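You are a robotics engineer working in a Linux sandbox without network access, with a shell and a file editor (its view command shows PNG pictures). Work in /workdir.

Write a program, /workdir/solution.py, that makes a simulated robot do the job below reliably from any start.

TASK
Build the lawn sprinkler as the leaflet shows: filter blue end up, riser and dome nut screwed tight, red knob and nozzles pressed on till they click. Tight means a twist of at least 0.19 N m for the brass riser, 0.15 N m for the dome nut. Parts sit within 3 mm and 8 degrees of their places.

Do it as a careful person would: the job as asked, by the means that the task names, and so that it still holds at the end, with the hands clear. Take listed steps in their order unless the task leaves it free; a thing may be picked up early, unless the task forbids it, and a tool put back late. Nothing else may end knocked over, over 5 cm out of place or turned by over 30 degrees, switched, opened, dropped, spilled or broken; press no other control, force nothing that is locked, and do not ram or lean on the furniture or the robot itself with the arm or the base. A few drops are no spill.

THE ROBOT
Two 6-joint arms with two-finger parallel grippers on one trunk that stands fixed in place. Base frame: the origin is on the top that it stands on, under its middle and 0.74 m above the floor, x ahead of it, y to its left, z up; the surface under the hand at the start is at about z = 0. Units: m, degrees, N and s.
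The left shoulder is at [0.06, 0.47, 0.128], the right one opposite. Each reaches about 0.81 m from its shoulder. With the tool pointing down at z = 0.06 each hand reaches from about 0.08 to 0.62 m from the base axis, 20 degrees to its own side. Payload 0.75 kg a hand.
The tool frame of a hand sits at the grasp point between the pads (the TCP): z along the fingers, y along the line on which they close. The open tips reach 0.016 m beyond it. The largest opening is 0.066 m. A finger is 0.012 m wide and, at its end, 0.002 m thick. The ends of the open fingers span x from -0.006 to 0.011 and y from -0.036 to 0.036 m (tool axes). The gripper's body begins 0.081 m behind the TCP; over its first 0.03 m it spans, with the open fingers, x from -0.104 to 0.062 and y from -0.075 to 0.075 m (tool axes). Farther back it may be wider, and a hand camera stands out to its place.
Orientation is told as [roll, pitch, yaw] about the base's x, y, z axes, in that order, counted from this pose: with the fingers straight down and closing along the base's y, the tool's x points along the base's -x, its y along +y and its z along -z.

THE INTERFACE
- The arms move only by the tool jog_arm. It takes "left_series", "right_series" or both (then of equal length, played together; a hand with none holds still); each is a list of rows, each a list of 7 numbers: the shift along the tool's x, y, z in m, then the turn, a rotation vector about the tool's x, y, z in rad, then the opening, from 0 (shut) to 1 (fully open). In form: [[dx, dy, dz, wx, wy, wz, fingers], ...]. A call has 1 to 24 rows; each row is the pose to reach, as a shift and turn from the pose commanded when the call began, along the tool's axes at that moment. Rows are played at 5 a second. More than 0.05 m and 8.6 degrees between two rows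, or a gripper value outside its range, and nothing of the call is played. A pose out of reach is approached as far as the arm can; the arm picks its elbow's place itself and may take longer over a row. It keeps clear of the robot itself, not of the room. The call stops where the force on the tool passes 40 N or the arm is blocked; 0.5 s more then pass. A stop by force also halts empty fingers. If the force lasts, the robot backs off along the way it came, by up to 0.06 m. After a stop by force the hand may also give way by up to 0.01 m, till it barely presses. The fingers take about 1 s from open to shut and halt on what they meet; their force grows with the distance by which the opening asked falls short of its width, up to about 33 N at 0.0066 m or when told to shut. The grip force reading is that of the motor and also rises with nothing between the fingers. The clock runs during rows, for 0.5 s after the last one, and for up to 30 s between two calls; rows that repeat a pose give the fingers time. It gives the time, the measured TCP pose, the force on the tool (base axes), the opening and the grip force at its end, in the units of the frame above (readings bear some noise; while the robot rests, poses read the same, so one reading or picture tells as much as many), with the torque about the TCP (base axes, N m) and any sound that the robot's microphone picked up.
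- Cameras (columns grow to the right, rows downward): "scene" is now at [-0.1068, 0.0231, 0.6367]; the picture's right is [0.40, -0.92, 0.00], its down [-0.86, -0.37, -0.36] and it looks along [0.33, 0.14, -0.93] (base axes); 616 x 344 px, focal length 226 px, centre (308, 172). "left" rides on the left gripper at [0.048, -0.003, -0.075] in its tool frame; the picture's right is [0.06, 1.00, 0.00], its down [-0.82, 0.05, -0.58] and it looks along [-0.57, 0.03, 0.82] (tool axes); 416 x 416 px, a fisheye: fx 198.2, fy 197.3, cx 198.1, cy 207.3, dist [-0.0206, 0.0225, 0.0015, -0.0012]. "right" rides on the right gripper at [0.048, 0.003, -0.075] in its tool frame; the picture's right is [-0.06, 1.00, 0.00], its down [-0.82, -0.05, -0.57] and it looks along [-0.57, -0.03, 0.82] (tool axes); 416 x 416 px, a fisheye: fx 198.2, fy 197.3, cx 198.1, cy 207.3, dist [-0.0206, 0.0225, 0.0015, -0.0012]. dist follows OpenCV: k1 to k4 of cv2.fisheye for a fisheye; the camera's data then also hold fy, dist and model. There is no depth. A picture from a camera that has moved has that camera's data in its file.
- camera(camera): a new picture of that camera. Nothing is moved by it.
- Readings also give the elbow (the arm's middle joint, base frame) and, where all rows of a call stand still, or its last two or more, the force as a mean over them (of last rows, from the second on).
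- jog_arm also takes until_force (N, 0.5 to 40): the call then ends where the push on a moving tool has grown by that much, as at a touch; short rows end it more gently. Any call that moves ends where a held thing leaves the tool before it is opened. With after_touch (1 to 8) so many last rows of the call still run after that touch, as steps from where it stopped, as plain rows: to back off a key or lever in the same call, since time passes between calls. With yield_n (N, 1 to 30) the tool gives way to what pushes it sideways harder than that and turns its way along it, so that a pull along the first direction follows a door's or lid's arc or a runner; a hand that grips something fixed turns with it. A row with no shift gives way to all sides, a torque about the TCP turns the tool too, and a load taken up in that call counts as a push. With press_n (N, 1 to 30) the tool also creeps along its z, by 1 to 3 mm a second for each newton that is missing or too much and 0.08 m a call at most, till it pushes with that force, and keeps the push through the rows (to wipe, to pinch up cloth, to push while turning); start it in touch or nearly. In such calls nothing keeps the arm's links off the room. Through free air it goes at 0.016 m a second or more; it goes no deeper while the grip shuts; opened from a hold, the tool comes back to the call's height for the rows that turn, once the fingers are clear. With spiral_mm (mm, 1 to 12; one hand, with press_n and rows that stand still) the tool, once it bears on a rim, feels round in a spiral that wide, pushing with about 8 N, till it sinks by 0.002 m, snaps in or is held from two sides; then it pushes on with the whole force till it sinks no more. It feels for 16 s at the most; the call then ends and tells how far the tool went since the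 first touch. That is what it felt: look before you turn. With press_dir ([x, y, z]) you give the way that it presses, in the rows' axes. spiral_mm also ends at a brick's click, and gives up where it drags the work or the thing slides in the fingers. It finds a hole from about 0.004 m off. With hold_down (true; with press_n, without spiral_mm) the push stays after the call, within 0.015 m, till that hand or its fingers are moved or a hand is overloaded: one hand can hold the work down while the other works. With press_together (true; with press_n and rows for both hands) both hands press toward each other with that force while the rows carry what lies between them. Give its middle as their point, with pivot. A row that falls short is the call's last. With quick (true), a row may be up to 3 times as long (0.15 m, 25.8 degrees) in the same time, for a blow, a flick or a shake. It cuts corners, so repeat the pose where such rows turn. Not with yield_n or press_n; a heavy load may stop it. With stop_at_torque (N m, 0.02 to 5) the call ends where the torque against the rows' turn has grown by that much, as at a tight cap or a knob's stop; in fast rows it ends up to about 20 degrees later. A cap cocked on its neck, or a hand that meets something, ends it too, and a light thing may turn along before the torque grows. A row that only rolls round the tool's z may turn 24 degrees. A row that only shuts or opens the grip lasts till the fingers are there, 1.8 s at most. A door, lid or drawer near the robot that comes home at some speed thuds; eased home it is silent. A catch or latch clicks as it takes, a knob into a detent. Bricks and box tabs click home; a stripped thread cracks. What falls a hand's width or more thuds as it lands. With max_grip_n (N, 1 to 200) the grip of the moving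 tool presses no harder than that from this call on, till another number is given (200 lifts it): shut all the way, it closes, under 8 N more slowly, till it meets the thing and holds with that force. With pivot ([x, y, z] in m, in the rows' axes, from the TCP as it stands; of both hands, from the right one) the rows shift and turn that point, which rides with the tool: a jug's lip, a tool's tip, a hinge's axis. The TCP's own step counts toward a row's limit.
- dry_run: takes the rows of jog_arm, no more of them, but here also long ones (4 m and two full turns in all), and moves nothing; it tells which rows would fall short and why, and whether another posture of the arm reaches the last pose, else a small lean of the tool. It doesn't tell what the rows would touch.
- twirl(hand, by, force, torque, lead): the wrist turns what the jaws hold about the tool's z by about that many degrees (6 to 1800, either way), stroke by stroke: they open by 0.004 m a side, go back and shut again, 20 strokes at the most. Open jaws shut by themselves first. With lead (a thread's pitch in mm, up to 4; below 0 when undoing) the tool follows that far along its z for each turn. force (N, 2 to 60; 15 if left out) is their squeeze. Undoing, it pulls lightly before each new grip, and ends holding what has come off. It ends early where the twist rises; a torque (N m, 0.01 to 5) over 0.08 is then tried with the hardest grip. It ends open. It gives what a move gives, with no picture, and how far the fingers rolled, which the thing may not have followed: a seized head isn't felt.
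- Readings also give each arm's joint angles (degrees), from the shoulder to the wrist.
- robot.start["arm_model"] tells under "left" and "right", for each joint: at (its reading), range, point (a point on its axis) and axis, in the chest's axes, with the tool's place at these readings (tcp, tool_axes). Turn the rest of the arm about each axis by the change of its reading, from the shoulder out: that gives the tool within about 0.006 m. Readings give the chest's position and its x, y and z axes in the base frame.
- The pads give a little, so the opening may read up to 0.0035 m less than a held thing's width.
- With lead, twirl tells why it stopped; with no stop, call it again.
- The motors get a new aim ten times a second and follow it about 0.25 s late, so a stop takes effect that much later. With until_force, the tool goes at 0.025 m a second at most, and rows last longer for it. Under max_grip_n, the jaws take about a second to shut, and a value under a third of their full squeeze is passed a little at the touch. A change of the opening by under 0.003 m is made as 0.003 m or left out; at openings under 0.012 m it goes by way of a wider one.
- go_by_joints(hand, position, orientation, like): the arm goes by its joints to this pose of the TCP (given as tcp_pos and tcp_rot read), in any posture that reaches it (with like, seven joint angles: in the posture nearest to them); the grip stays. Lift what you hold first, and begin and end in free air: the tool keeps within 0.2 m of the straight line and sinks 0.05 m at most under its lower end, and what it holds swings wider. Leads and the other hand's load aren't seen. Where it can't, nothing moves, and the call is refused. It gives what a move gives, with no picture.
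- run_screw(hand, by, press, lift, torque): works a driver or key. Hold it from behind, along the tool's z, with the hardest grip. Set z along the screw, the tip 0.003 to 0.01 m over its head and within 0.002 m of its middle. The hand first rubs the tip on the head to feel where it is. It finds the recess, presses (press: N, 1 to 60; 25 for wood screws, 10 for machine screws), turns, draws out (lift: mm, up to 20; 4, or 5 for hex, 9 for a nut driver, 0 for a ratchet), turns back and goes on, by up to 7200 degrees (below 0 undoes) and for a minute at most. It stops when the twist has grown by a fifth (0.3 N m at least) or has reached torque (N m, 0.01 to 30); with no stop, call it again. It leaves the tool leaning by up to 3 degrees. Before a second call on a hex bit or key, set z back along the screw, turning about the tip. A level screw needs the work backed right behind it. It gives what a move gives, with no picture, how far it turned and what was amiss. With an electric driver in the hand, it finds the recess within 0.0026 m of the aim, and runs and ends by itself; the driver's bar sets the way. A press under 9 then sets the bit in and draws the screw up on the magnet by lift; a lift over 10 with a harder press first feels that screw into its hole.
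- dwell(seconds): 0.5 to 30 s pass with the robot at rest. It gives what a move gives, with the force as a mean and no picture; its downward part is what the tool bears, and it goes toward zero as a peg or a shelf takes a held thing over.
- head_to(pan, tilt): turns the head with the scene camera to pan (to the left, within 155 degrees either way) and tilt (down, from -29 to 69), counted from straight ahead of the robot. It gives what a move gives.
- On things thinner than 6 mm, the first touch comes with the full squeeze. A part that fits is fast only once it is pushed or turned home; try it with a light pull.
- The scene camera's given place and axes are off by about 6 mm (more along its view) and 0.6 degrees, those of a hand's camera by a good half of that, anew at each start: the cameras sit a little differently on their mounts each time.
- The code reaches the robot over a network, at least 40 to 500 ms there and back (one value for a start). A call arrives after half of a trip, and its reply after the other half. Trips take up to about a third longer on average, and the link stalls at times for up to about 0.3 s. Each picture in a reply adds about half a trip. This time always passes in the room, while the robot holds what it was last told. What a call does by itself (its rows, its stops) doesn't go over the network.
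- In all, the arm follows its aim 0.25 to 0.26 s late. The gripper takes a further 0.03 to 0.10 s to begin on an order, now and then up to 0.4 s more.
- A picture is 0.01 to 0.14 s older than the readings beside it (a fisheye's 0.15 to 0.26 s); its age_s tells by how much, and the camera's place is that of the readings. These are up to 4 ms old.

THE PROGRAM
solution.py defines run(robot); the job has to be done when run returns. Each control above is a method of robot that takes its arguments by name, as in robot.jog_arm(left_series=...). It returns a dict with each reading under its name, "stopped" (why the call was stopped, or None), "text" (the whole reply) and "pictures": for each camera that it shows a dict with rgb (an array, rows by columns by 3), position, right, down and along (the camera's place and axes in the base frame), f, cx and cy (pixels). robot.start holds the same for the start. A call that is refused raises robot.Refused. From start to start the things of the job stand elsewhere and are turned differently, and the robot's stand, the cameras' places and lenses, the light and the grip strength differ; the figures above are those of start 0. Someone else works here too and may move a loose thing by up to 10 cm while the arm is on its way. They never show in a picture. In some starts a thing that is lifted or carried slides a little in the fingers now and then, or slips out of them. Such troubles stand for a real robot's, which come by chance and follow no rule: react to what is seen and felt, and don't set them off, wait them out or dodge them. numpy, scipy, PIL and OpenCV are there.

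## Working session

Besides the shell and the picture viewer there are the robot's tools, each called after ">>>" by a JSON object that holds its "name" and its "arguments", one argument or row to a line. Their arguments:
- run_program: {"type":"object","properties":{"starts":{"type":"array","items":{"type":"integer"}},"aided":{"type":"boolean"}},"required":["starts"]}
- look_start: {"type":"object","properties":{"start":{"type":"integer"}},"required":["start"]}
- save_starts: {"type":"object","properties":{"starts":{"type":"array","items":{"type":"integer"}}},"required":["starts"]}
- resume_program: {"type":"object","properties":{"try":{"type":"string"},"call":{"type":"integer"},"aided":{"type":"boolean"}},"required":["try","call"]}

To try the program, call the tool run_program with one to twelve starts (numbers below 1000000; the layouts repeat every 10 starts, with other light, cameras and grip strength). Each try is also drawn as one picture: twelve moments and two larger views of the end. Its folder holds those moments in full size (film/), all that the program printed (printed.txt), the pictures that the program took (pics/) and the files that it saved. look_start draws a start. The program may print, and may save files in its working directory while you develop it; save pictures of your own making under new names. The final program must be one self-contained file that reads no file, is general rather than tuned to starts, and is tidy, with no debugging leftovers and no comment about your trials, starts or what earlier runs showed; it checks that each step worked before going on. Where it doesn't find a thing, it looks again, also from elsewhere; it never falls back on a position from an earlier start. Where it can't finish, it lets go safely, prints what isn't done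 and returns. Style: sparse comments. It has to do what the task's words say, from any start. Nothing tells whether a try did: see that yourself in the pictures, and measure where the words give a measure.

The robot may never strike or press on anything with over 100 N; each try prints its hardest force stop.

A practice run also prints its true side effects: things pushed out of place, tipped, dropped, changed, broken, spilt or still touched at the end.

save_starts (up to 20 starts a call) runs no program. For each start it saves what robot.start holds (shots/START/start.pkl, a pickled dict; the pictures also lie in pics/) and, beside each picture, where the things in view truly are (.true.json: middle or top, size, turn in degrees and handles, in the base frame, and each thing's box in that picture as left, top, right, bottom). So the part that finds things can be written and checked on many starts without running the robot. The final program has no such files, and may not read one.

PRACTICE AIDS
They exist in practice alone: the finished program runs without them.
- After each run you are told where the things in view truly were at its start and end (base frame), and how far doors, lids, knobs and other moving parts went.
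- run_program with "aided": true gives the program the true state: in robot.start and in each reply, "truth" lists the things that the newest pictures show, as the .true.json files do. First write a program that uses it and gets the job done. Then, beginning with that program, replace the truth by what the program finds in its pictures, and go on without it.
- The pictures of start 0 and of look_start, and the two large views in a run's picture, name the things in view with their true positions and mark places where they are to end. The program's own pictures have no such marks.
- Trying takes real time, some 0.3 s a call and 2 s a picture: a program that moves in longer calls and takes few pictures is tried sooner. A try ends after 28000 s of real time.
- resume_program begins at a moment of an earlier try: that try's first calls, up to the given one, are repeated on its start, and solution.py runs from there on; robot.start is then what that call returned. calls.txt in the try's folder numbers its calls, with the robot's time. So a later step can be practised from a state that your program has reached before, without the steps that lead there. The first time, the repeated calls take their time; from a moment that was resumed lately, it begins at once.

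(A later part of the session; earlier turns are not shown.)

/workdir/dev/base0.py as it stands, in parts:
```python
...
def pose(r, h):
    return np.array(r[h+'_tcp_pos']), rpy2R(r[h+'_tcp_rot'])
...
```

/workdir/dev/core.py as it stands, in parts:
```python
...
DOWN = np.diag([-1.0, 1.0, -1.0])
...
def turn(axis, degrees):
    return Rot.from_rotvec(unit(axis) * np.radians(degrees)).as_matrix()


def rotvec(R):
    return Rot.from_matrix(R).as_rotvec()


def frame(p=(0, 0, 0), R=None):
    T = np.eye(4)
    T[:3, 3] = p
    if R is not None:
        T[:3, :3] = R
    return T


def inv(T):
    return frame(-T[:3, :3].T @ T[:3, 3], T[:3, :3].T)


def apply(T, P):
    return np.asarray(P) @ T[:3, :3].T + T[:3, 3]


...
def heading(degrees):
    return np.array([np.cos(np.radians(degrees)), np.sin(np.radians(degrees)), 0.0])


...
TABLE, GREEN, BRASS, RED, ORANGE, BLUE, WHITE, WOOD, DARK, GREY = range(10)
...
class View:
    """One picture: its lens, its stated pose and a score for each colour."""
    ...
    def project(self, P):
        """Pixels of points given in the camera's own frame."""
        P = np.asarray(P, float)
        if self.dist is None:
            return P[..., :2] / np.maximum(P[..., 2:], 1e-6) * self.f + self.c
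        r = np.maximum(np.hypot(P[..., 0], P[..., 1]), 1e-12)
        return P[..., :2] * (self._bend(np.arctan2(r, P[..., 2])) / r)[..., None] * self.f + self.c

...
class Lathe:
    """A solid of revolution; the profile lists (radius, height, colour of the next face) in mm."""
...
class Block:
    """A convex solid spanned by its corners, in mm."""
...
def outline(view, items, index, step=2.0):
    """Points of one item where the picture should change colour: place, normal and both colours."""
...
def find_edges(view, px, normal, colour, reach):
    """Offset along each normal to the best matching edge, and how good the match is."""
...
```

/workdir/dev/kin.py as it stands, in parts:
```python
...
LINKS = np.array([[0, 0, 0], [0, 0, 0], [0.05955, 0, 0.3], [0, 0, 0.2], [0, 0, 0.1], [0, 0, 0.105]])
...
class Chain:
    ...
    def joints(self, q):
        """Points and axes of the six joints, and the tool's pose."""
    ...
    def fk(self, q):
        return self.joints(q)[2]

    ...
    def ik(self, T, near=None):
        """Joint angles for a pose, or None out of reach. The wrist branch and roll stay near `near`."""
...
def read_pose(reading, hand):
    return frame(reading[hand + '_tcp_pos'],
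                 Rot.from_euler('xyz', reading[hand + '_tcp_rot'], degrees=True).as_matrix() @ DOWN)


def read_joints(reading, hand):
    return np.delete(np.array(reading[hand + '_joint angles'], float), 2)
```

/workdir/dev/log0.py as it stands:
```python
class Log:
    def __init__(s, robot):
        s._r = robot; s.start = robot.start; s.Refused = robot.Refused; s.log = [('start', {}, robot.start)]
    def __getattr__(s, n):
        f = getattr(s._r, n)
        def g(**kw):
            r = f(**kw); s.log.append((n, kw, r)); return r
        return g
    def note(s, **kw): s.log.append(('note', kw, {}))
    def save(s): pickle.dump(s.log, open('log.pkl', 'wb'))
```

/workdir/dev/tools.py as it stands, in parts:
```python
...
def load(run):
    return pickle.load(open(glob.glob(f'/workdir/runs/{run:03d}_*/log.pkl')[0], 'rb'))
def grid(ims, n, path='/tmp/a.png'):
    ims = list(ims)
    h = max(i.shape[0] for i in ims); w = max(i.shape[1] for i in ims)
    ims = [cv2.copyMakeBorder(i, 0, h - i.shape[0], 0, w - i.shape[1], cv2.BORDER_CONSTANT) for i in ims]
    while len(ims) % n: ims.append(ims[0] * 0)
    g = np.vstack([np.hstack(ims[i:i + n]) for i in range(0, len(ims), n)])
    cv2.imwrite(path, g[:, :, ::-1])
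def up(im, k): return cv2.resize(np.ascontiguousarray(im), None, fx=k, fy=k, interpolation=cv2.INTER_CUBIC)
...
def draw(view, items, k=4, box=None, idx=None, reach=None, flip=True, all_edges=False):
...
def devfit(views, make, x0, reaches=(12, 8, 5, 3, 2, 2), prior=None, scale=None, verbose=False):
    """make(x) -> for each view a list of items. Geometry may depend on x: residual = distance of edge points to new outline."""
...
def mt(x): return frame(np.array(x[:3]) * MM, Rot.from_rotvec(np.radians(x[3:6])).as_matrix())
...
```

```bash
cd /workdir; cat > dev/arm0.py <<'EOF'
import pickle
def rpy(R): return [float(v) for v in Rot.from_matrix(R @ DOWN).as_euler('xyz', degrees=True)]
CH = {'left': Chain([0.06, 0.47, 0.128], -1), 'right': Chain([0.06, -0.47, 0.128], 1)}
class A0:
    def __init__(s, robot, h, off):
        s.robot, s.h, s.ch, s.off, s.g = robot, h, CH[h], np.array(off), 1.0
        s.qc = read_joints(robot.start, h)
    def gbj(s, q):
        T = s.ch.fk(q)
        s.r = s.robot.go_by_joints(hand=s.h, position=[float(v) for v in T[:3, 3]], orientation=rpy(T[:3, :3]), like=[float(v) for v in np.insert(q, 2, 0)])
        s.qc = np.array(q, float)
    def to(s, T):
        q = s.ch.ik(T, np.zeros(6))
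        if q is None: print('no ik'); return False
        try: s.gbj(q - s.off + [0, -0.8, -0.4, 0, 0, 0])
        except s.robot.Refused as e: print('refused', e); return False
        return True
    def grip(s, g):
        s.g = g
        s.r = s.robot.jog_arm(**{s.h + '_series': [[0, 0, 0, 0, 0, 0, g]] * 2})
    def pic(s, **kw):
        s.r = s.robot.dwell(seconds=0.5)
        s.robot.note(**kw)
        return s.robot.camera(camera=s.h)
def run(robot):
    np.set_printoptions(precision=2, suppress=True, linewidth=180)
    robot = Log(robot)
    try: body(robot)
    finally: robot.save()
EOF
cat > dev/e5.py <<'EOF'
def body(robot):
    L = A0(robot, 'left', [-0.67, 0.01, -0.3, 3.39, -1.01, 1.12]); R = A0(robot, 'right', [-1.03, -0.25, 0.5, 1.42, 0.94, -0.41])
    park = np.array([0, -20, 100, 0, 90, 0.])
    R.gbj(park); L.gbj(park)
    for a in (L, R):
        a.to(frame([0.38, 0.3 * (1 if a is L else -0.7), 0.1], turn(Z, 180 if a is R else -170) @ turn(Z, 90 * (-1 if a is R else 1)) @ DOWN))
        for g in (1, 0.8, 0.6, 0.4, 0.2, 0):
            a.grip(g); a.pic(tag='finger', g=g); print(a.r[a.h + '_finger_gap'], a.r[a.h + '_grasp_force'])
        a.grip(1)
    R.gbj(park)
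    # left hand seen by the right
    L.grip(0.4)
    for yaw in (-90, 0, 90):
        L.to(frame([0.38, 0.03, 0.12], turn(Z, yaw) @ DOWN))
        for d, z in ((0.05, 0.13), (0.14, 0.2)):
            R.to(frame([0.38, 0.03 - d, z], turn(Z, 90) @ turn(Y, -55) @ DOWN)); R.pic(tag='hand', yaw=yaw)
    R.gbj(park); L.gbj(park); L.grip(1)
    def side(a, p, az, pitch=-55, z=0.03, d=0.0, tag=''):
        Rr = turn(Z, az) @ turn(Y, pitch) @ DOWN
        p = np.array([p[0], p[1], z]) - d * heading(az)
        if a.to(frame(p + [0, 0, 0.09], Rr)):
            if a.to(frame(p, Rr)): a.pic(tag=tag)
            a.to(frame(p + [0, 0, 0.09], Rr))
    side(R, (0.299, -0.384), 20, -35, 0.03, 0.0, 'knob')
    side(R, (0.252, -0.472), 0, -25, 0.035, 0.0, 'nut')
    side(R, (0.281, -0.1035), 114, -55, 0.05, 0.03, 'foot')
    side(R, (0.338, -0.078), 114, -55, 0.05, 0.02, 'stem')
    side(R, (0.076, -0.098), 90, -30, 0.04, 0.02, 'riser')
    side(L, (0.219, 0.138), -50, -50, 0.03, 0.0, 'nozzle')
    side(L, (0.219, 0.138), -130, -40, 0.03, 0.0, 'nozzle')
    side(L, (0.203, 0.298), -66, -20, 0.025, 0.0, 'nozzle')
    side(L, (0.068, 0.188), -90, -30, 0.055, 0.02, 'rotor')
    side(L, (0.068, 0.188), -70, 0, 0.065, 0.0, 'rotor')
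    side(L, (0.11, 0.188), 0, 10, 0.065, 0.0, 'rotor')
    side(L, (0.068, 0.188), 180, -45, 0.05, 0.05, 'rotor')
    side(R, (0.163, -0.352), 180, -45, 0.04, 0.02, 'filter')
    side(R, (0.225, -0.335), 180, -45, 0.04, 0.01, 'bush')
    side(R, (0.252, -0.472), 180, -45, 0.03, 0.0, 'nut')
EOF
cat dev/core.py dev/kin.py dev/log0.py dev/arm0.py dev/e5.py > solution.py
```

```text
(no output)
```

>>> {"name": "run_program", "arguments": {
  "starts": [17],
  "aided": true
}}

```text
start 17: the program ran to its end; ended at 143 s after 127 calls; force stops 0; side effects: none; picture: runs/008_start17/film.png
truly, at the start (base frame, m): sprinkler foot middle [0.302, -0.095, 0.023], turned 24.0 degrees; water filter middle [0.163, -0.352, 0.018], turned 169.0 degrees; nylon bush middle [0.219, -0.385, 0.018], turned 84.0 degrees; nylon bush middle [0.225, -0.335, 0.018], turned 84.0 degrees; sprinkler rotor middle [0.068, 0.188, 0.016], turned 74.0 degrees; brass riser middle [0.076, -0.098, 0.013], turned 77.0 degrees; spray nozzle middle [0.219, 0.138, 0.008], turned -140.0 degrees; spray nozzle middle [0.127, 0.073, 0.008], turned 66.0 degrees; spray nozzle middle [0.203, 0.298, 0.008], turned 24.0 degrees; dome nut middle [0.252, -0.472, 0.012], turned 35.0 degrees; flow knob middle [0.299, -0.384, 0.008], turned 164.0 degrees; parts board middle [0.225, -0.333, 0.01], turned 84.0 degrees
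truly, at the end (base frame, m): sprinkler foot middle [0.302, -0.095, 0.023], turned 24.0 degrees; water filter middle [0.163, -0.352, 0.018], turned 169.0 degrees; nylon bush middle [0.219, -0.385, 0.018], turned 84.0 degrees; nylon bush middle [0.225, -0.335, 0.018], turned 84.0 degrees; sprinkler rotor middle [0.068, 0.188, 0.016], turned 74.0 degrees; brass riser middle [0.076, -0.098, 0.013], turned 77.0 degrees; spray nozzle middle [0.219, 0.138, 0.008], turned -140.0 degrees; spray nozzle middle [0.127, 0.073, 0.008], turned 66.0 degrees; dome nut middle [0.252, -0.472, 0.012], turned 35.0 degrees; flow knob middle [0.299, -0.384, 0.008], turned 164.0 degrees; parts board middle [0.225, -0.333, 0.01], turned 84.0 degrees; leaflet middle [-0.157, -0.066, 0.133], turned 90.0 degrees
0.0661 0.0
0.0528 0.1
0.0399 0.1
0.0258 0.0
0.0129 0.1
0.0 20.9
0.0661 0.0
0.0528 0.0
0.0399 0.0
0.0258 0.1
0.0129 0.0
0.0 21.1
refused it found no way there; nothing moved
refused it found no way there; nothing moved
refused it found no way there; nothing moved
refused it found no way there; nothing moved
refused it found no way there; nothing moved
```

```bash
cd /workdir; cat > /tmp/t.py <<'EOF'
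import sys; sys.path.insert(0,'dev')
from tools import *
L=load(8)
S=[(L[i-1][1],kw['camera'],r['pictures'][kw['camera']]['rgb']) for i,(n,kw,r) in enumerate(L) if n=='camera']
print([(s[0]['tag'],s[1]) for s in S])
def gam(im): return (255*(im/255.)**0.6).astype(np.uint8)
grid([gam(s[2][::-1,::-1]) for s in S if s[0]['tag']=='finger'][:6:1]+[gam(s[2][::-1,::-1]) for s in S if s[0]['tag']=='hand'],4)
grid([up(s[2][::-1,::-1][160:340,110:320],2) for s in S if s[0]['tag'] not in('finger','hand')],4,'/tmp/b.png')
EOF
python3 /tmp/t.py
```

```text
[('finger', 'left'), ('finger', 'left'), ('finger', 'left'), ('finger', 'left'), ('finger', 'left'), ('finger', 'left'), ('finger', 'right'), ('finger', 'right'), ('finger', 'right'), ('finger', 'right'), ('finger', 'right'), ('finger', 'right'), ('hand', 'right'), ('hand', 'right'), ('hand', 'right'), ('hand', 'right'), ('hand', 'right'), ('hand', 'right'), ('knob', 'right'), ('nut', 'right'), ('foot', 'right'), ('stem', 'right'), ('nozzle', 'left'), ('nozzle', 'left'), ('nozzle', 'left'), ('rotor', 'left'), ('rotor', 'left'), ('filter', 'right'), ('bush', 'right')]
```

View /tmp/a.png

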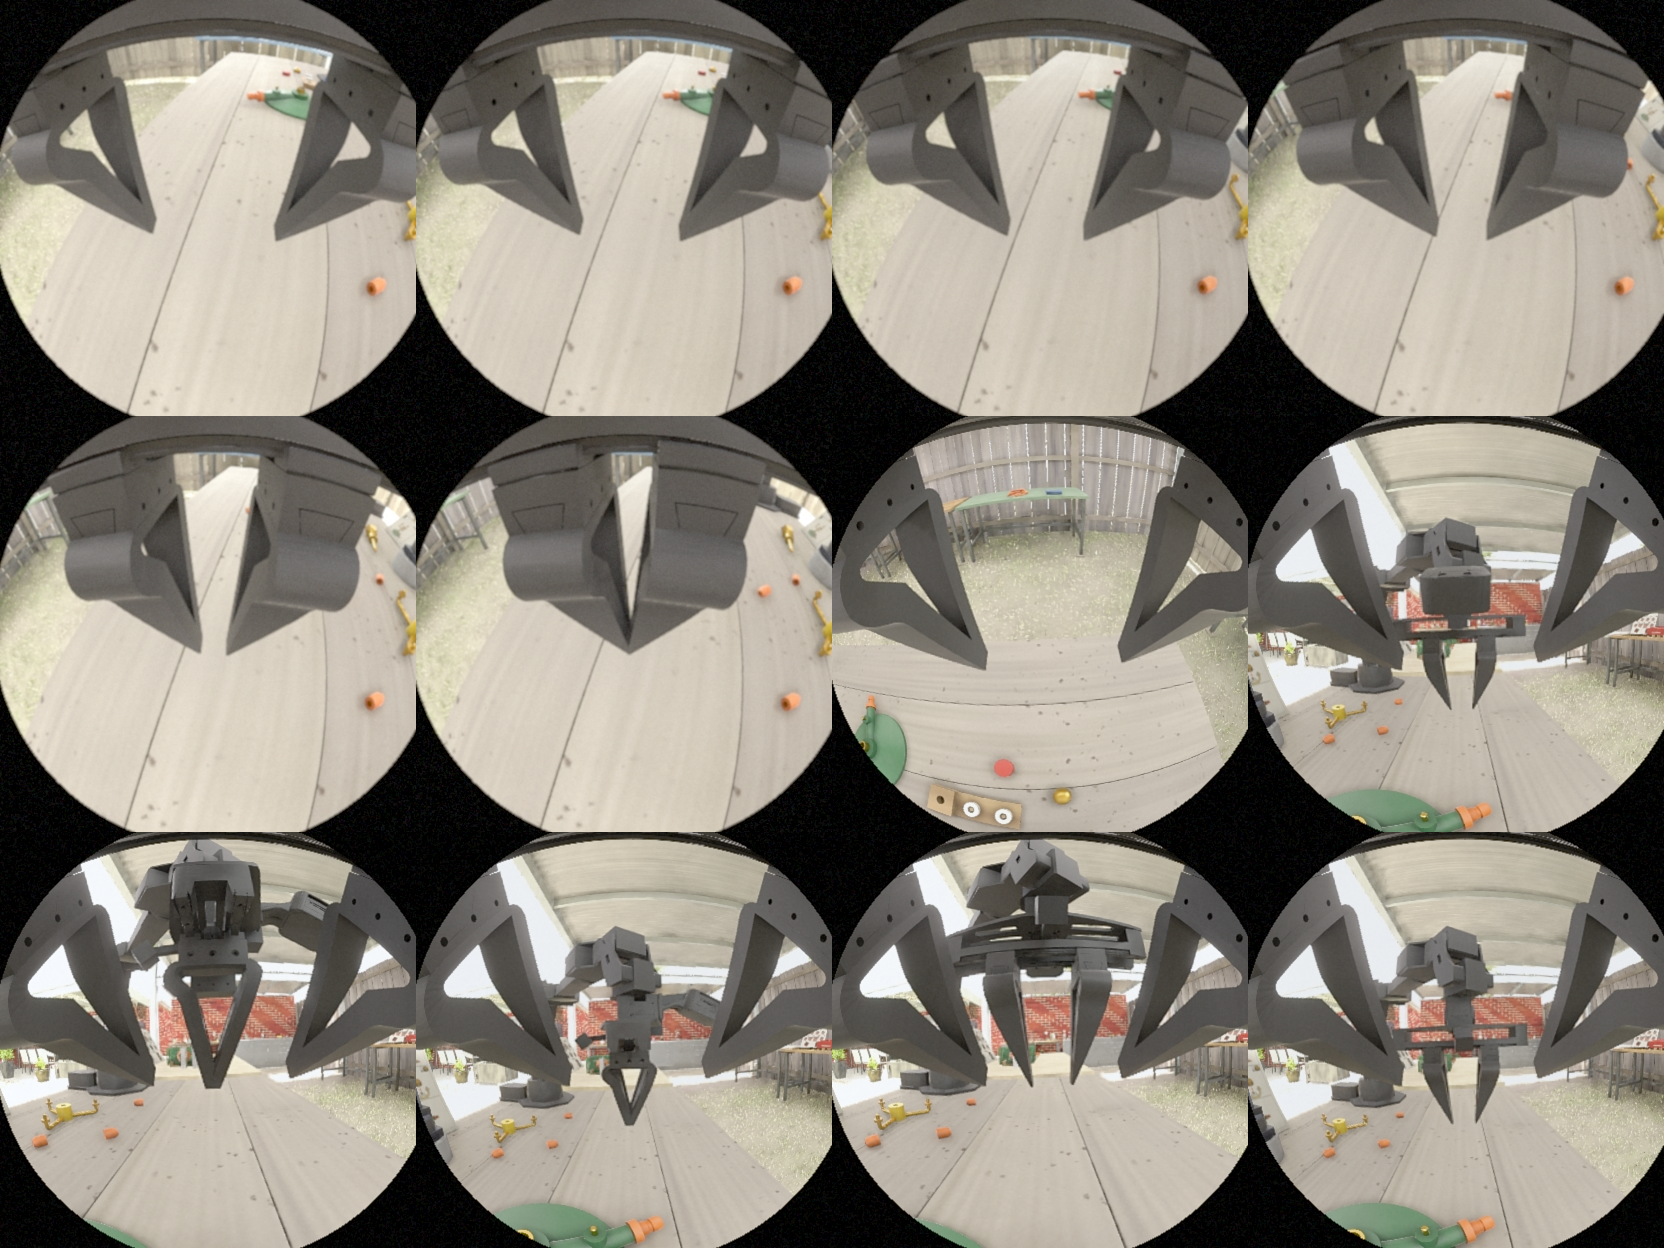

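View /tmp/b.png

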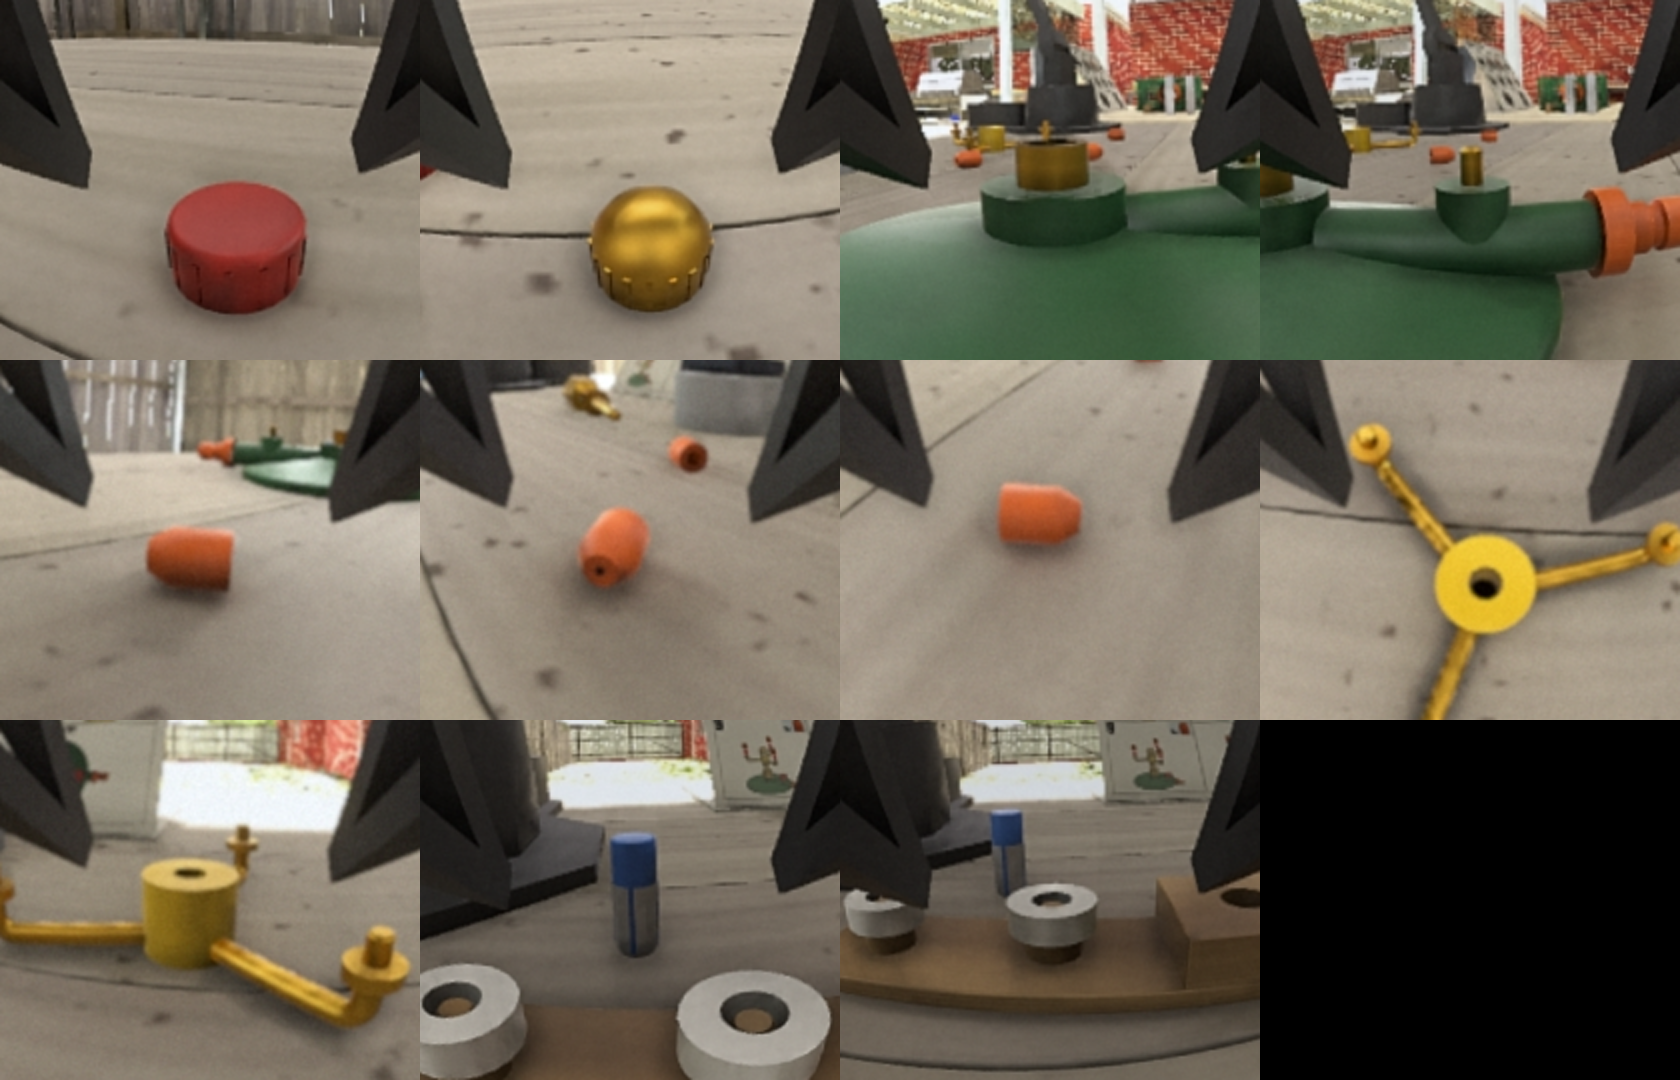

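```bash
cd /workdir; cat > /tmp/t.py <<'EOF'
import sys; sys.path.insert(0,'dev')
from tools import *
L=load(8)
S=[(L[i-1][1],kw['camera'],r['pictures'][kw['camera']]['rgb']) for i,(n,kw,r) in enumerate(L) if n=='camera']
def gam(im): return (255*(im/255.)**0.5).astype(np.uint8)
H=[s[2][::-1,::-1] for s in S if s[0]['tag']=='hand']
Fi=[s[2][::-1,::-1] for s in S if s[0]['tag']=='finger']
grid([up(gam(H[2][100:270,150:280]),4),up(gam(H[4][100:270,150:280]),4),up(gam(Fi[11][90:260,150:280]),4),up(gam(Fi[6][90:260,50:180]),4),up(gam(Fi[9][90:260,100:230]),4),up(gam(H[3][90:320,140:320]),3)],3)
EOF
python3 /tmp/t.py
```

```text
(no output)
```

View /tmp/a.png

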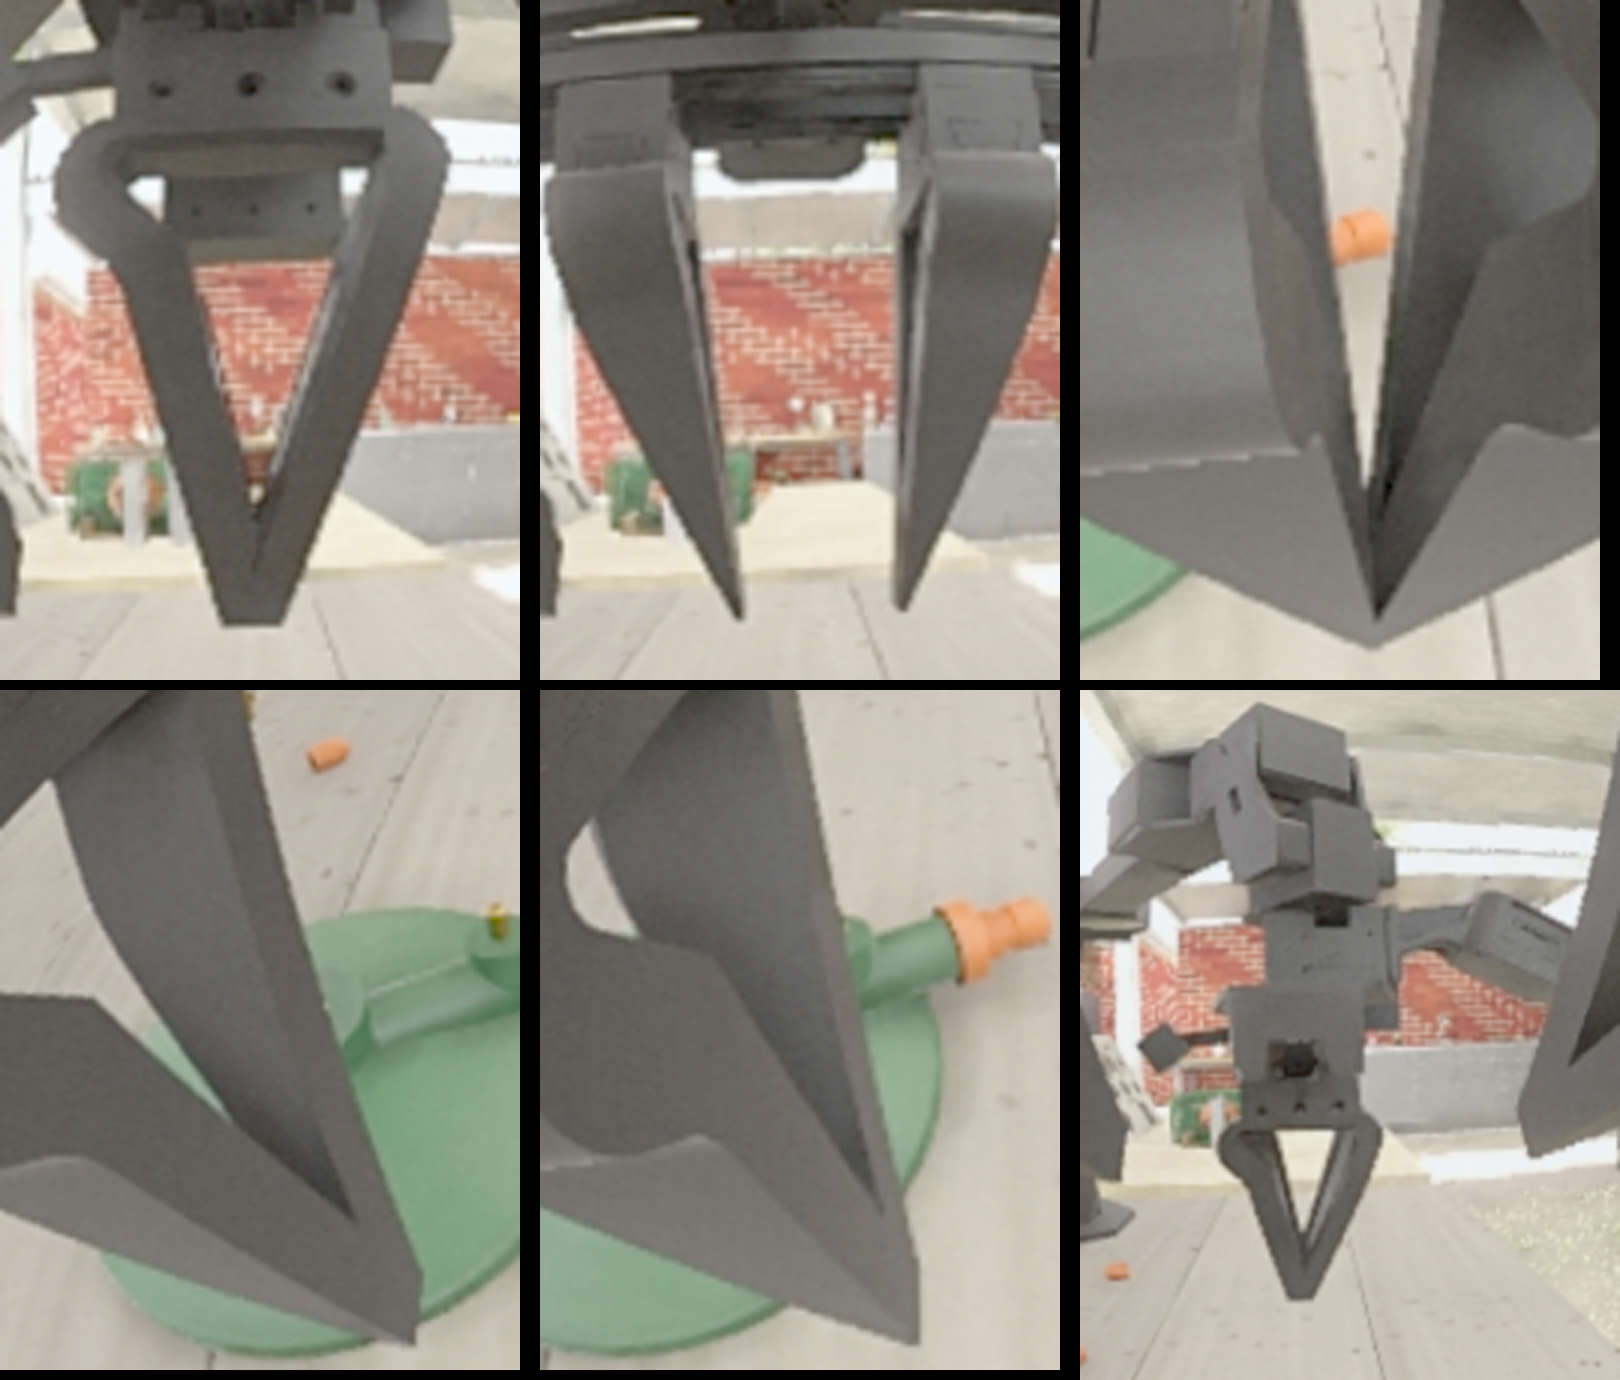

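```bash
cd /workdir; cat > /tmp/t.py <<'EOF'
import sys; sys.path.insert(0,'dev')
from tools import *
import os
L=load(8)
S=[(L[i-1][1],kw['camera'],View(r['pictures'][kw['camera']]),L[i-2][2]) for i,(n,kw,r) in enumerate(L) if n=='camera' and L[i-1][1]['tag']=='finger']
def fingers(g,gap):
    xa,xb,y0,t0,xc,xd,a,b=g; out=[]
    for s in (1,-1):
        h=gap*500
        tip=[(x,s*(h+y),16) for x in (xa,xb) for y in (y0,y0+t0)]
        mid=[(x,s*(h+y),-14) for x in (xc,xd) for y in (a,b)]
        back=[(x,s*(h+y),-55) for x in (xc-14,xd+14) for y in (a+(a-y0)*41/30,b+10)]
        out+=[Block(tip+mid,DARK),Block(mid+back,DARK,False)]
    return out
g0=[-3,5,0,1,-12,14,2.5,13]
MT={'left':[-1.51,-3.83,-6.86,-0.06,-0.16,-0.1],'right':[2.33,0.82,5.06,-0.27,-0.1,-0.14]}
M0={}
for h in MT:
    M=[inv(read_pose(s[3],h))@s[2].pose for s in S if s[1]==h]; M0[h]=frame(np.mean([m[:3,3] for m in M],0),Rot.from_matrix([m[:3,:3] for m in M]).mean().as_matrix())@mt(MT[h]); print(h,M0[h][:3,3]*1000)
S=[s for s in S if s[0]['g']>0.1]
def make(x):
    return [[(fingers(x[:8],s[3][s[1]+'_finger_gap']),inv(mt(x[8:14] if s[1]=='left' else x[14:20])@M0[s[1]]))] for s in S]
x0=np.r_[g0,np.zeros(12)]
x,s,e=devfit([s[2] for s in S],make,x0,reaches=(10,8,5,3,3,2,2),prior=[3]*8+[.3,.3,2,.2,.2,2]*2,verbose=True)
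print(x[:8],x[8:14],x[14:],'\n',s)
grid([draw(s[2],it,3,(110,140,310,280),reach=2) for s,it in list(zip(S,make(x)))[::2]],3)
EOF
time python3 /tmp/t.py
```

```text
left [ 53.9   -4.94 -77.91]
right [ 43.67   3.54 -70.26]
10 1548 0.124
8 1611 0.14
5 1608 0.148
3 1607 0.151
3 1606 0.15
2 1607 0.15
2 1606 0.149
[ -2.18   7.64   0.22   1.64 -12.68  13.79   3.13  14.95] [-0.21  0.22  1.34  0.   -0.07 -0.29] [ 0.18  1.19 -0.33 -0.    0.07 -0.06] 
 [0.27 0.25 0.06 0.26 0.37 0.26 0.11 0.42 0.21 0.04 0.26 0.11 0.17 0.09 0.21 0.04 0.25 0.12 0.17 0.08]
real	0m2.746s
user	0m2.777s
sys	0m0.176s
```

View /tmp/a.png

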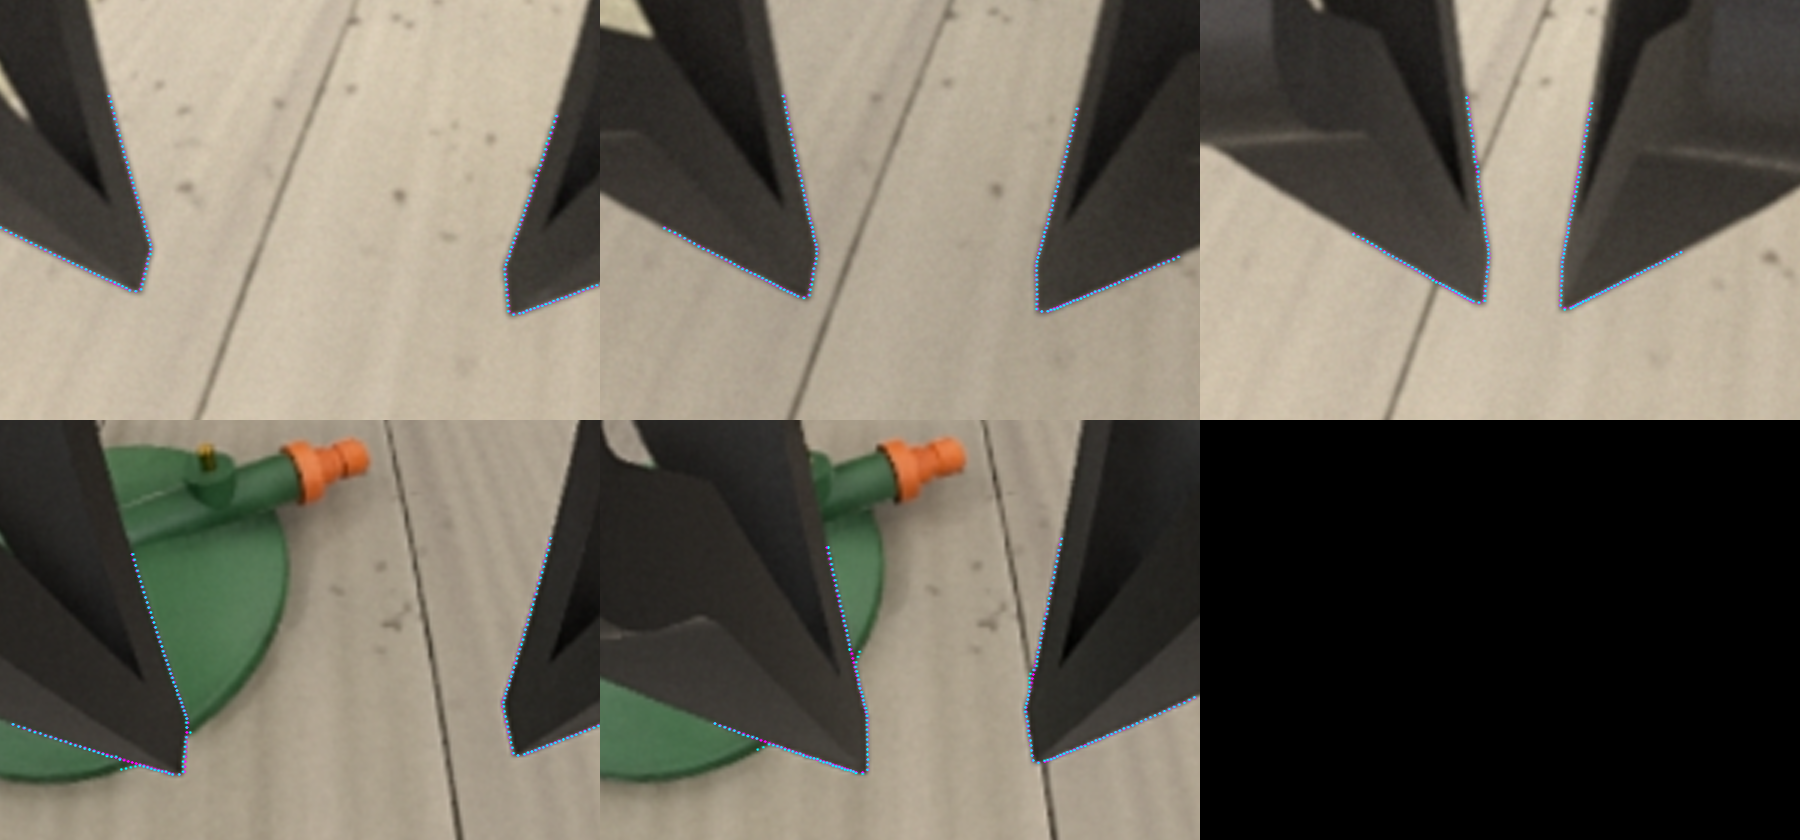

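```bash
cd /workdir; cat > /tmp/t.py <<'EOF'
import sys; sys.path.insert(0,'dev')
from tools import *
D,F=pickle.load(open('/tmp/D7b.pkl','rb'))
def fingers(gap,g=(-2.2,7.6,0.2,1.6,-12.7,13.8,3.1,15)):
    xa,xb,y0,t0,xc,xd,a,b=g; out=[]
    for s in (1,-1):
        h=gap*500
        tip=[(x,s*(h+y),16) for x in (xa,xb) for y in (y0,y0+t0)]
        mid=[(x,s*(h+y),-14) for x in (xc,xd) for y in (a,b)]
        back=[(x,s*(h+y),-55) for x in (xc-14,xd+14) for y in (a+(a-y0)*41/30,b+10)]
        out+=[Block(tip+mid,DARK),Block(mid+back,DARK,False)]
    return out
def foot(g):
    dz,ro,ri,top,sx,sr,sz,pz,c0,c1,cr,ce,r2,sb=g
    return [Lathe([(0,0,GREEN),(85,0,GREEN),(85,dz,GREEN),(20,18,GREEN),(20,33,GREEN),(ro,33,GREEN),(ro,top,BRASS),(ri,top,DARK),(ri,15,DARK),(0,15,DARK)]),
      Lathe([(0,0,GREEN),(10,0,GREEN),(10,c0,GREEN),(0,c0,GREEN)],(0,0,pz),X,False),
      Lathe([(0,c0,ORANGE),(cr,c0,ORANGE),(cr,c1,ORANGE),(r2,c1,ORANGE),(r2,ce-3,ORANGE),(r2-2,ce,ORANGE),(0,ce,ORANGE)],(0,0,pz),X),
      Lathe([(0,10,GREEN),(11,10,GREEN),(11,sb,GREEN),(sr,sb,BRASS),(sr,sz,BRASS),(0,sz,BRASS)],(sx,0,0))]
g0=[6.21,10.62,7.07,44.93,62.32,2.65,43.33,16.81,95.65,103.92,12.78,128.43,7.8,34.39]
m=foot(g0); fi=fingers(0.0661)
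def grav(ch,q):
    P,A,T=ch.joints(q)
    ms=[(1,0.8,(P[1]+P[2])/2),(2,0.35,P[2]*0.5+P[3]*0.5),(3,0.4,(P[3]+P[4])/2),(4,0.15,(P[4]+P[5])/2),(5,0.6,apply(T,[-0.005,0,-0.09]))]
    tau=np.zeros(6)
    for j in range(6):
        for k,m,c in ms:
            if k>=j: tau[j]+=A[j]@np.cross(c-P[j],[0,0,-9.81*m])
    return tau
for h in ('left','right'):
    ch=CH[h]; S=[d for d in D if d['h']==h]
    M=[inv(ch.fk(d['q']))@d['v'].pose for d in S]; M0=frame(np.mean([m[:3,3] for m in M],0),Rot.from_matrix([m[:3,:3] for m in M]).mean().as_matrix())
    print('given mount scatter',np.std([m[:3,3] for m in M],0)*1000,np.degrees(np.std([rotvec(m[:3,:3]@M0[:3,:3].T) for m in M],0)))
    obs=[]
    for d in S:
        d['q']=ch.ik(d['v'].pose@inv(M0),d['q']); d['g']=grav(ch,d['q'])
        P,px,n,col=outline(d['v'],[(m,d['C'])],0); off,w=find_edges(d['v'],px,n,col,2); ok=(w>0.3)&(np.abs(off)<0.8)
        obs.append((apply(inv(d['C']),P[ok]),(px+off[:,None]*n)[ok],n[ok],w[ok]))
    v=S[0]['v']; f0=v.f.copy(); c0=v.c.copy()
    for name,pr in (('basic',{}),('lens',dict(lens=1)),('flex',dict(flex=1)),('z',dict(z=1)),('links',dict(links=1,z=1)),('all',dict(lens=1,flex=1,z=1,links=1))):
        L0=LINKS.copy()
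        def res(x,raw=False):
            out=[]; v.f=f0*(1+x[24]/100); v.c=c0+x[25:27]; LINKS[:]=L0; LINKS[2,2]+=x[27]/1000; LINKS[3,2]+=x[28]/1000; LINKS[5,:2]+=x[29:31]/1000
            for d,(P,px,n,w) in zip(S,obs):
                C=inv(ch.fk(d['q']+x[:6]+x[12:18]*d['g'])@mt(x[6:12])@M0)@F@mt(x[18:24])
                out.append(((v.project(apply(C,P))-px)*n).sum(1))
            LINKS[:]=L0
            e=1e-4
            sg=np.r_[[3]*6,[4]*3,[0.5]*3,[1 if pr.get('flex') else e]*6,3,3,2 if pr.get('z') else e,.5 if pr.get('z') else e,.5 if pr.get('z') else e,1,[2 if pr.get('lens') else e]*3,[3 if pr.get('links') else e]*4]
            return out if raw else np.r_[np.concatenate(out)/3,x/sg]
        x=least_squares(res,np.zeros(31),loss='soft_l1',diff_step=None,x_scale=1.0).x
        print(h,name,'rms px',np.sqrt(np.mean(np.concatenate(res(x,True))**2)).round(3),'off',x[:6],'mount',x[6:12],'\n    flex',x[12:18],'foot',x[18:24],'lens',x[24:27],'links',x[27:])
        Mx=mt(x[6:12])@M0
        y,s,e=devfit([v],lambda y:[[(fi,inv(mt(y)@Mx))]],np.zeros(6),reaches=(5,3,2),prior=[3,3,3,.01,.01,1]); print('    finger correction',y,round(e,2))
        v.f=f0;v.c=c0
EOF
time python3 /tmp/t.py
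```

```text
given mount scatter [0.56 0.57 0.24] [0.11 0.1  0.04]Traceback (most recent call last):
  File "/tmp/t.py", line 35, in <module>
    d['q']=ch.ik(d['v'].pose@inv(M0),d['q']); d['g']=grav(ch,d['q'])
                                                     ~~~~^^^^^^^^^^^
  File "/tmp/t.py", line 22, in grav
    P,A,T=ch.joints(q)
          ~~~~~~~~~^^^
  File "<string>", line 22, in joints
TypeError: 'NoneType' object is not iterable

real	0m1.225s
user	0m0.599s
sys	0m0.826s
```

```bash
cd /workdir; sed -i "s/ch=CH\[h\]; S=\[d for d in D if d\['h'\]==h\]/ch=CH[h]; S=[d for d in D if d['h']==h and d['q'][2]>20]/; s/d\['q'\]=ch.ik(d\['v'\].pose@inv(M0),d\['q'\]);/d['q']=ch.ik(d['v'].pose@inv(M0),d['q']) if sys.argv[1]=='cam' else d['q'];/" /tmp/t.py; python3 /tmp/t.py cam; python3 /tmp/t.py tcp | grep -E "basic|all"
```

```text
given mount scatter [0.56 0.56 0.24] [0.11 0.1  0.04]
left basic rms px 0.479 off [-0.68 -0.01 -0.4   3.25 -0.95  1.08] mount [ 6.77 -2.21 -2.81  0.19 -0.06 -0.03] 
    flex [-0. -0. -0.  0. -0. -0.] foot [ 0.36 -5.6   0.    0.   -0.   -0.86] lens [-0. -0. -0.] links [0. 0. 0. 0.]
    finger correction [-0.71  0.06 -0.04 -0.   -0.   -0.14] 0.12
left lens rms px 0.478 off [-0.68 -0.   -0.4   3.26 -0.95  1.06] mount [ 6.95 -2.3  -2.49  0.26  0.07 -0.03] 
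    flex [ 0. -0. -0.  0. -0. -0.] foot [ 0.36 -5.59  0.    0.   -0.   -0.86] lens [-0.08 -0.21 -0.56] links [0. 0. 0. 0.]
    finger correction [-0.71  0.06 -0.16 -0.   -0.   -0.1 ] 0.11
left flex rms px 0.451 off [-0.69 -0.18  0.62  3.29 -0.95  1.12] mount [ 6.89 -2.11 -2.14  0.2  -0.12 -0.03] 
    flex [ 0.    0.01 -0.28  0.22  0.38 -0.15] foot [ 0.34 -5.7   0.    0.   -0.   -0.82] lens [-0. -0. -0.] links [0. 0. 0. 0.]
    finger correction [-0.83 -0.02 -0.72 -0.   -0.   -0.13] 0.11
left z rms px 0.428 off [-0.65 -0.18 -0.38  3.21 -0.92  1.05] mount [ 6.71 -2.24 -2.6   0.18 -0.05 -0.03] 
    flex [-0. -0. -0.  0. -0. -0.] foot [ 0.29 -5.68  1.51  0.14 -0.44 -0.69] lens [ 0. -0. -0.] links [ 0.  0.  0. -0.]
    finger correction [-0.66  0.09 -0.24 -0.   -0.   -0.15] 0.12
left links rms px 0.392 off [-0.65  0.12 -0.51  3.18 -0.97  1.1 ] mount [ 6.82 -2.18 -1.67  0.19 -0.05 -0.03] 
    flex [ 0. -0. -0. -0. -0. -0.] foot [ 0.3  -8.37 -0.51  0.22 -0.36 -0.73] lens [ 0. -0.  0.] links [ 1.98  1.68  0.76 -0.11]
    finger correction [-0.77  0.04 -1.17 -0.   -0.   -0.14] 0.11
left all rms px 0.382 off [-0.66  0.04  0.03  3.16 -0.95  1.07] mount [ 6.93 -2.36 -2.57  0.26 -0.09 -0.03] 
    flex [ 0.    0.01 -0.16 -0.13  0.06 -0.07] foot [ 0.29 -8.03  0.25  0.21 -0.36 -0.72] lens [ 0.21 -0.33  0.24] links [ 1.97  1.34  0.76 -0.29]
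    finger correction [-0.84  0.06 -0.55 -0.   -0.   -0.09] 0.11
given mount scatter [1.13 1.07 0.49] [0.1  0.1  0.05]
right basic rms px 0.389 off [-0.85 -0.22  0.39  1.28  1.01 -0.31] mount [-4.    1.85  3.86  0.2  -0.26 -0.01] 
    flex [-0. -0. -0.  0. -0. -0.] foot [-0.36  0.72 -0.    0.   -0.   -0.66] lens [ 0. -0.  0.] links [ 0.  0. -0.  0.]
    finger correction [-0.54  0.02 -0.79  0.   -0.   -0.06] 0.12
right lens rms px 0.388 off [-0.85 -0.22  0.39  1.28  1.01 -0.31] mount [-4.17  1.84  3.67  0.2  -0.38 -0.01] 
    flex [ 0. -0. -0.  0. -0. -0.] foot [-0.35  0.73 -0.    0.   -0.   -0.67] lens [0.02 0.   0.44] links [ 0.  0. -0.  0.]
    finger correction [-0.53  0.03 -0.74  0.   -0.   -0.07] 0.12
right flex rms px 0.372 off [-0.84  0.15  0.37  1.27  1.09 -0.29] mount [-3.95  1.87  3.48  0.2  -0.27 -0.01] 
    flex [ 0.   -0.03 -0.06 -0.18 -0.08 -0.03] foot [ 0.08  1.05 -0.   -0.   -0.   -0.66] lens [0. 0. 0.] links [ 0.  0. -0. -0.]
    finger correction [-0.58  0.   -0.42  0.   -0.   -0.06] 0.12
right z rms px 0.363 off [-0.84 -0.61  0.48  1.28  0.96 -0.31] mount [-3.98  1.86  4.27  0.21 -0.27 -0.01] 
    flex [-0. -0. -0.  0. -0. -0.] foot [ 0.06  1.04  1.94  0.2  -0.47 -0.66] lens [-0.  0.  0.] links [ 0.  0. -0.  0.]
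    finger correction [-0.56  0.01 -1.2   0.   -0.   -0.06] 0.12
right links rms px 0.343 off [-0.84 -0.37  0.4   1.23  1.09 -0.32] mount [-3.91  1.88  4.75  0.2  -0.28 -0.01] 
    flex [ 0. -0.  0. -0.  0. -0.] foot [ 0.76  1.61  0.43  0.02 -0.27 -0.63] lens [0. 0. 0.] links [ 0.68  0.89 -0.58  0.28]
    finger correction [-0.63 -0.01 -1.68  0.   -0.   -0.06] 0.12
right all rms px 0.34 off [-0.83 -0.02  0.32  1.22  1.09 -0.32] mount [-3.97  1.94  4.78  0.17 -0.32 -0.01] 
    flex [ 0.   -0.03 -0.02 -0.04  0.07 -0.01] foot [ 0.84  1.7   0.02 -0.   -0.26 -0.64] lens [-0.03  0.12  0.11] links [ 0.74  0.34 -0.5   0.34]
    finger correction [-0.64 -0.01 -1.72  0.   -0.   -0.08] 0.12
left basic rms px 0.482 off [-0.61  0.05 -0.39  3.25 -0.91  1.13] mount [ 6.79 -2.16 -3.74  0.18 -0.06 -0.03] 
left all rms px 0.387 off [-0.59  0.04 -0.23  3.15 -0.84  1.13] mount [ 7.05 -2.26 -3.02  0.2  -0.06 -0.03] 
right basic rms px 0.386 off [-0.98 -0.16  0.41  1.38  0.95 -0.37] mount [-4.05  1.93  3.33  0.23 -0.25 -0.01] 
right all rms px 0.349 off [-0.98 -0.09  0.5   1.29  1.04 -0.4 ] mount [-3.99  2.09  3.6   0.14 -0.3  -0.01] 
```

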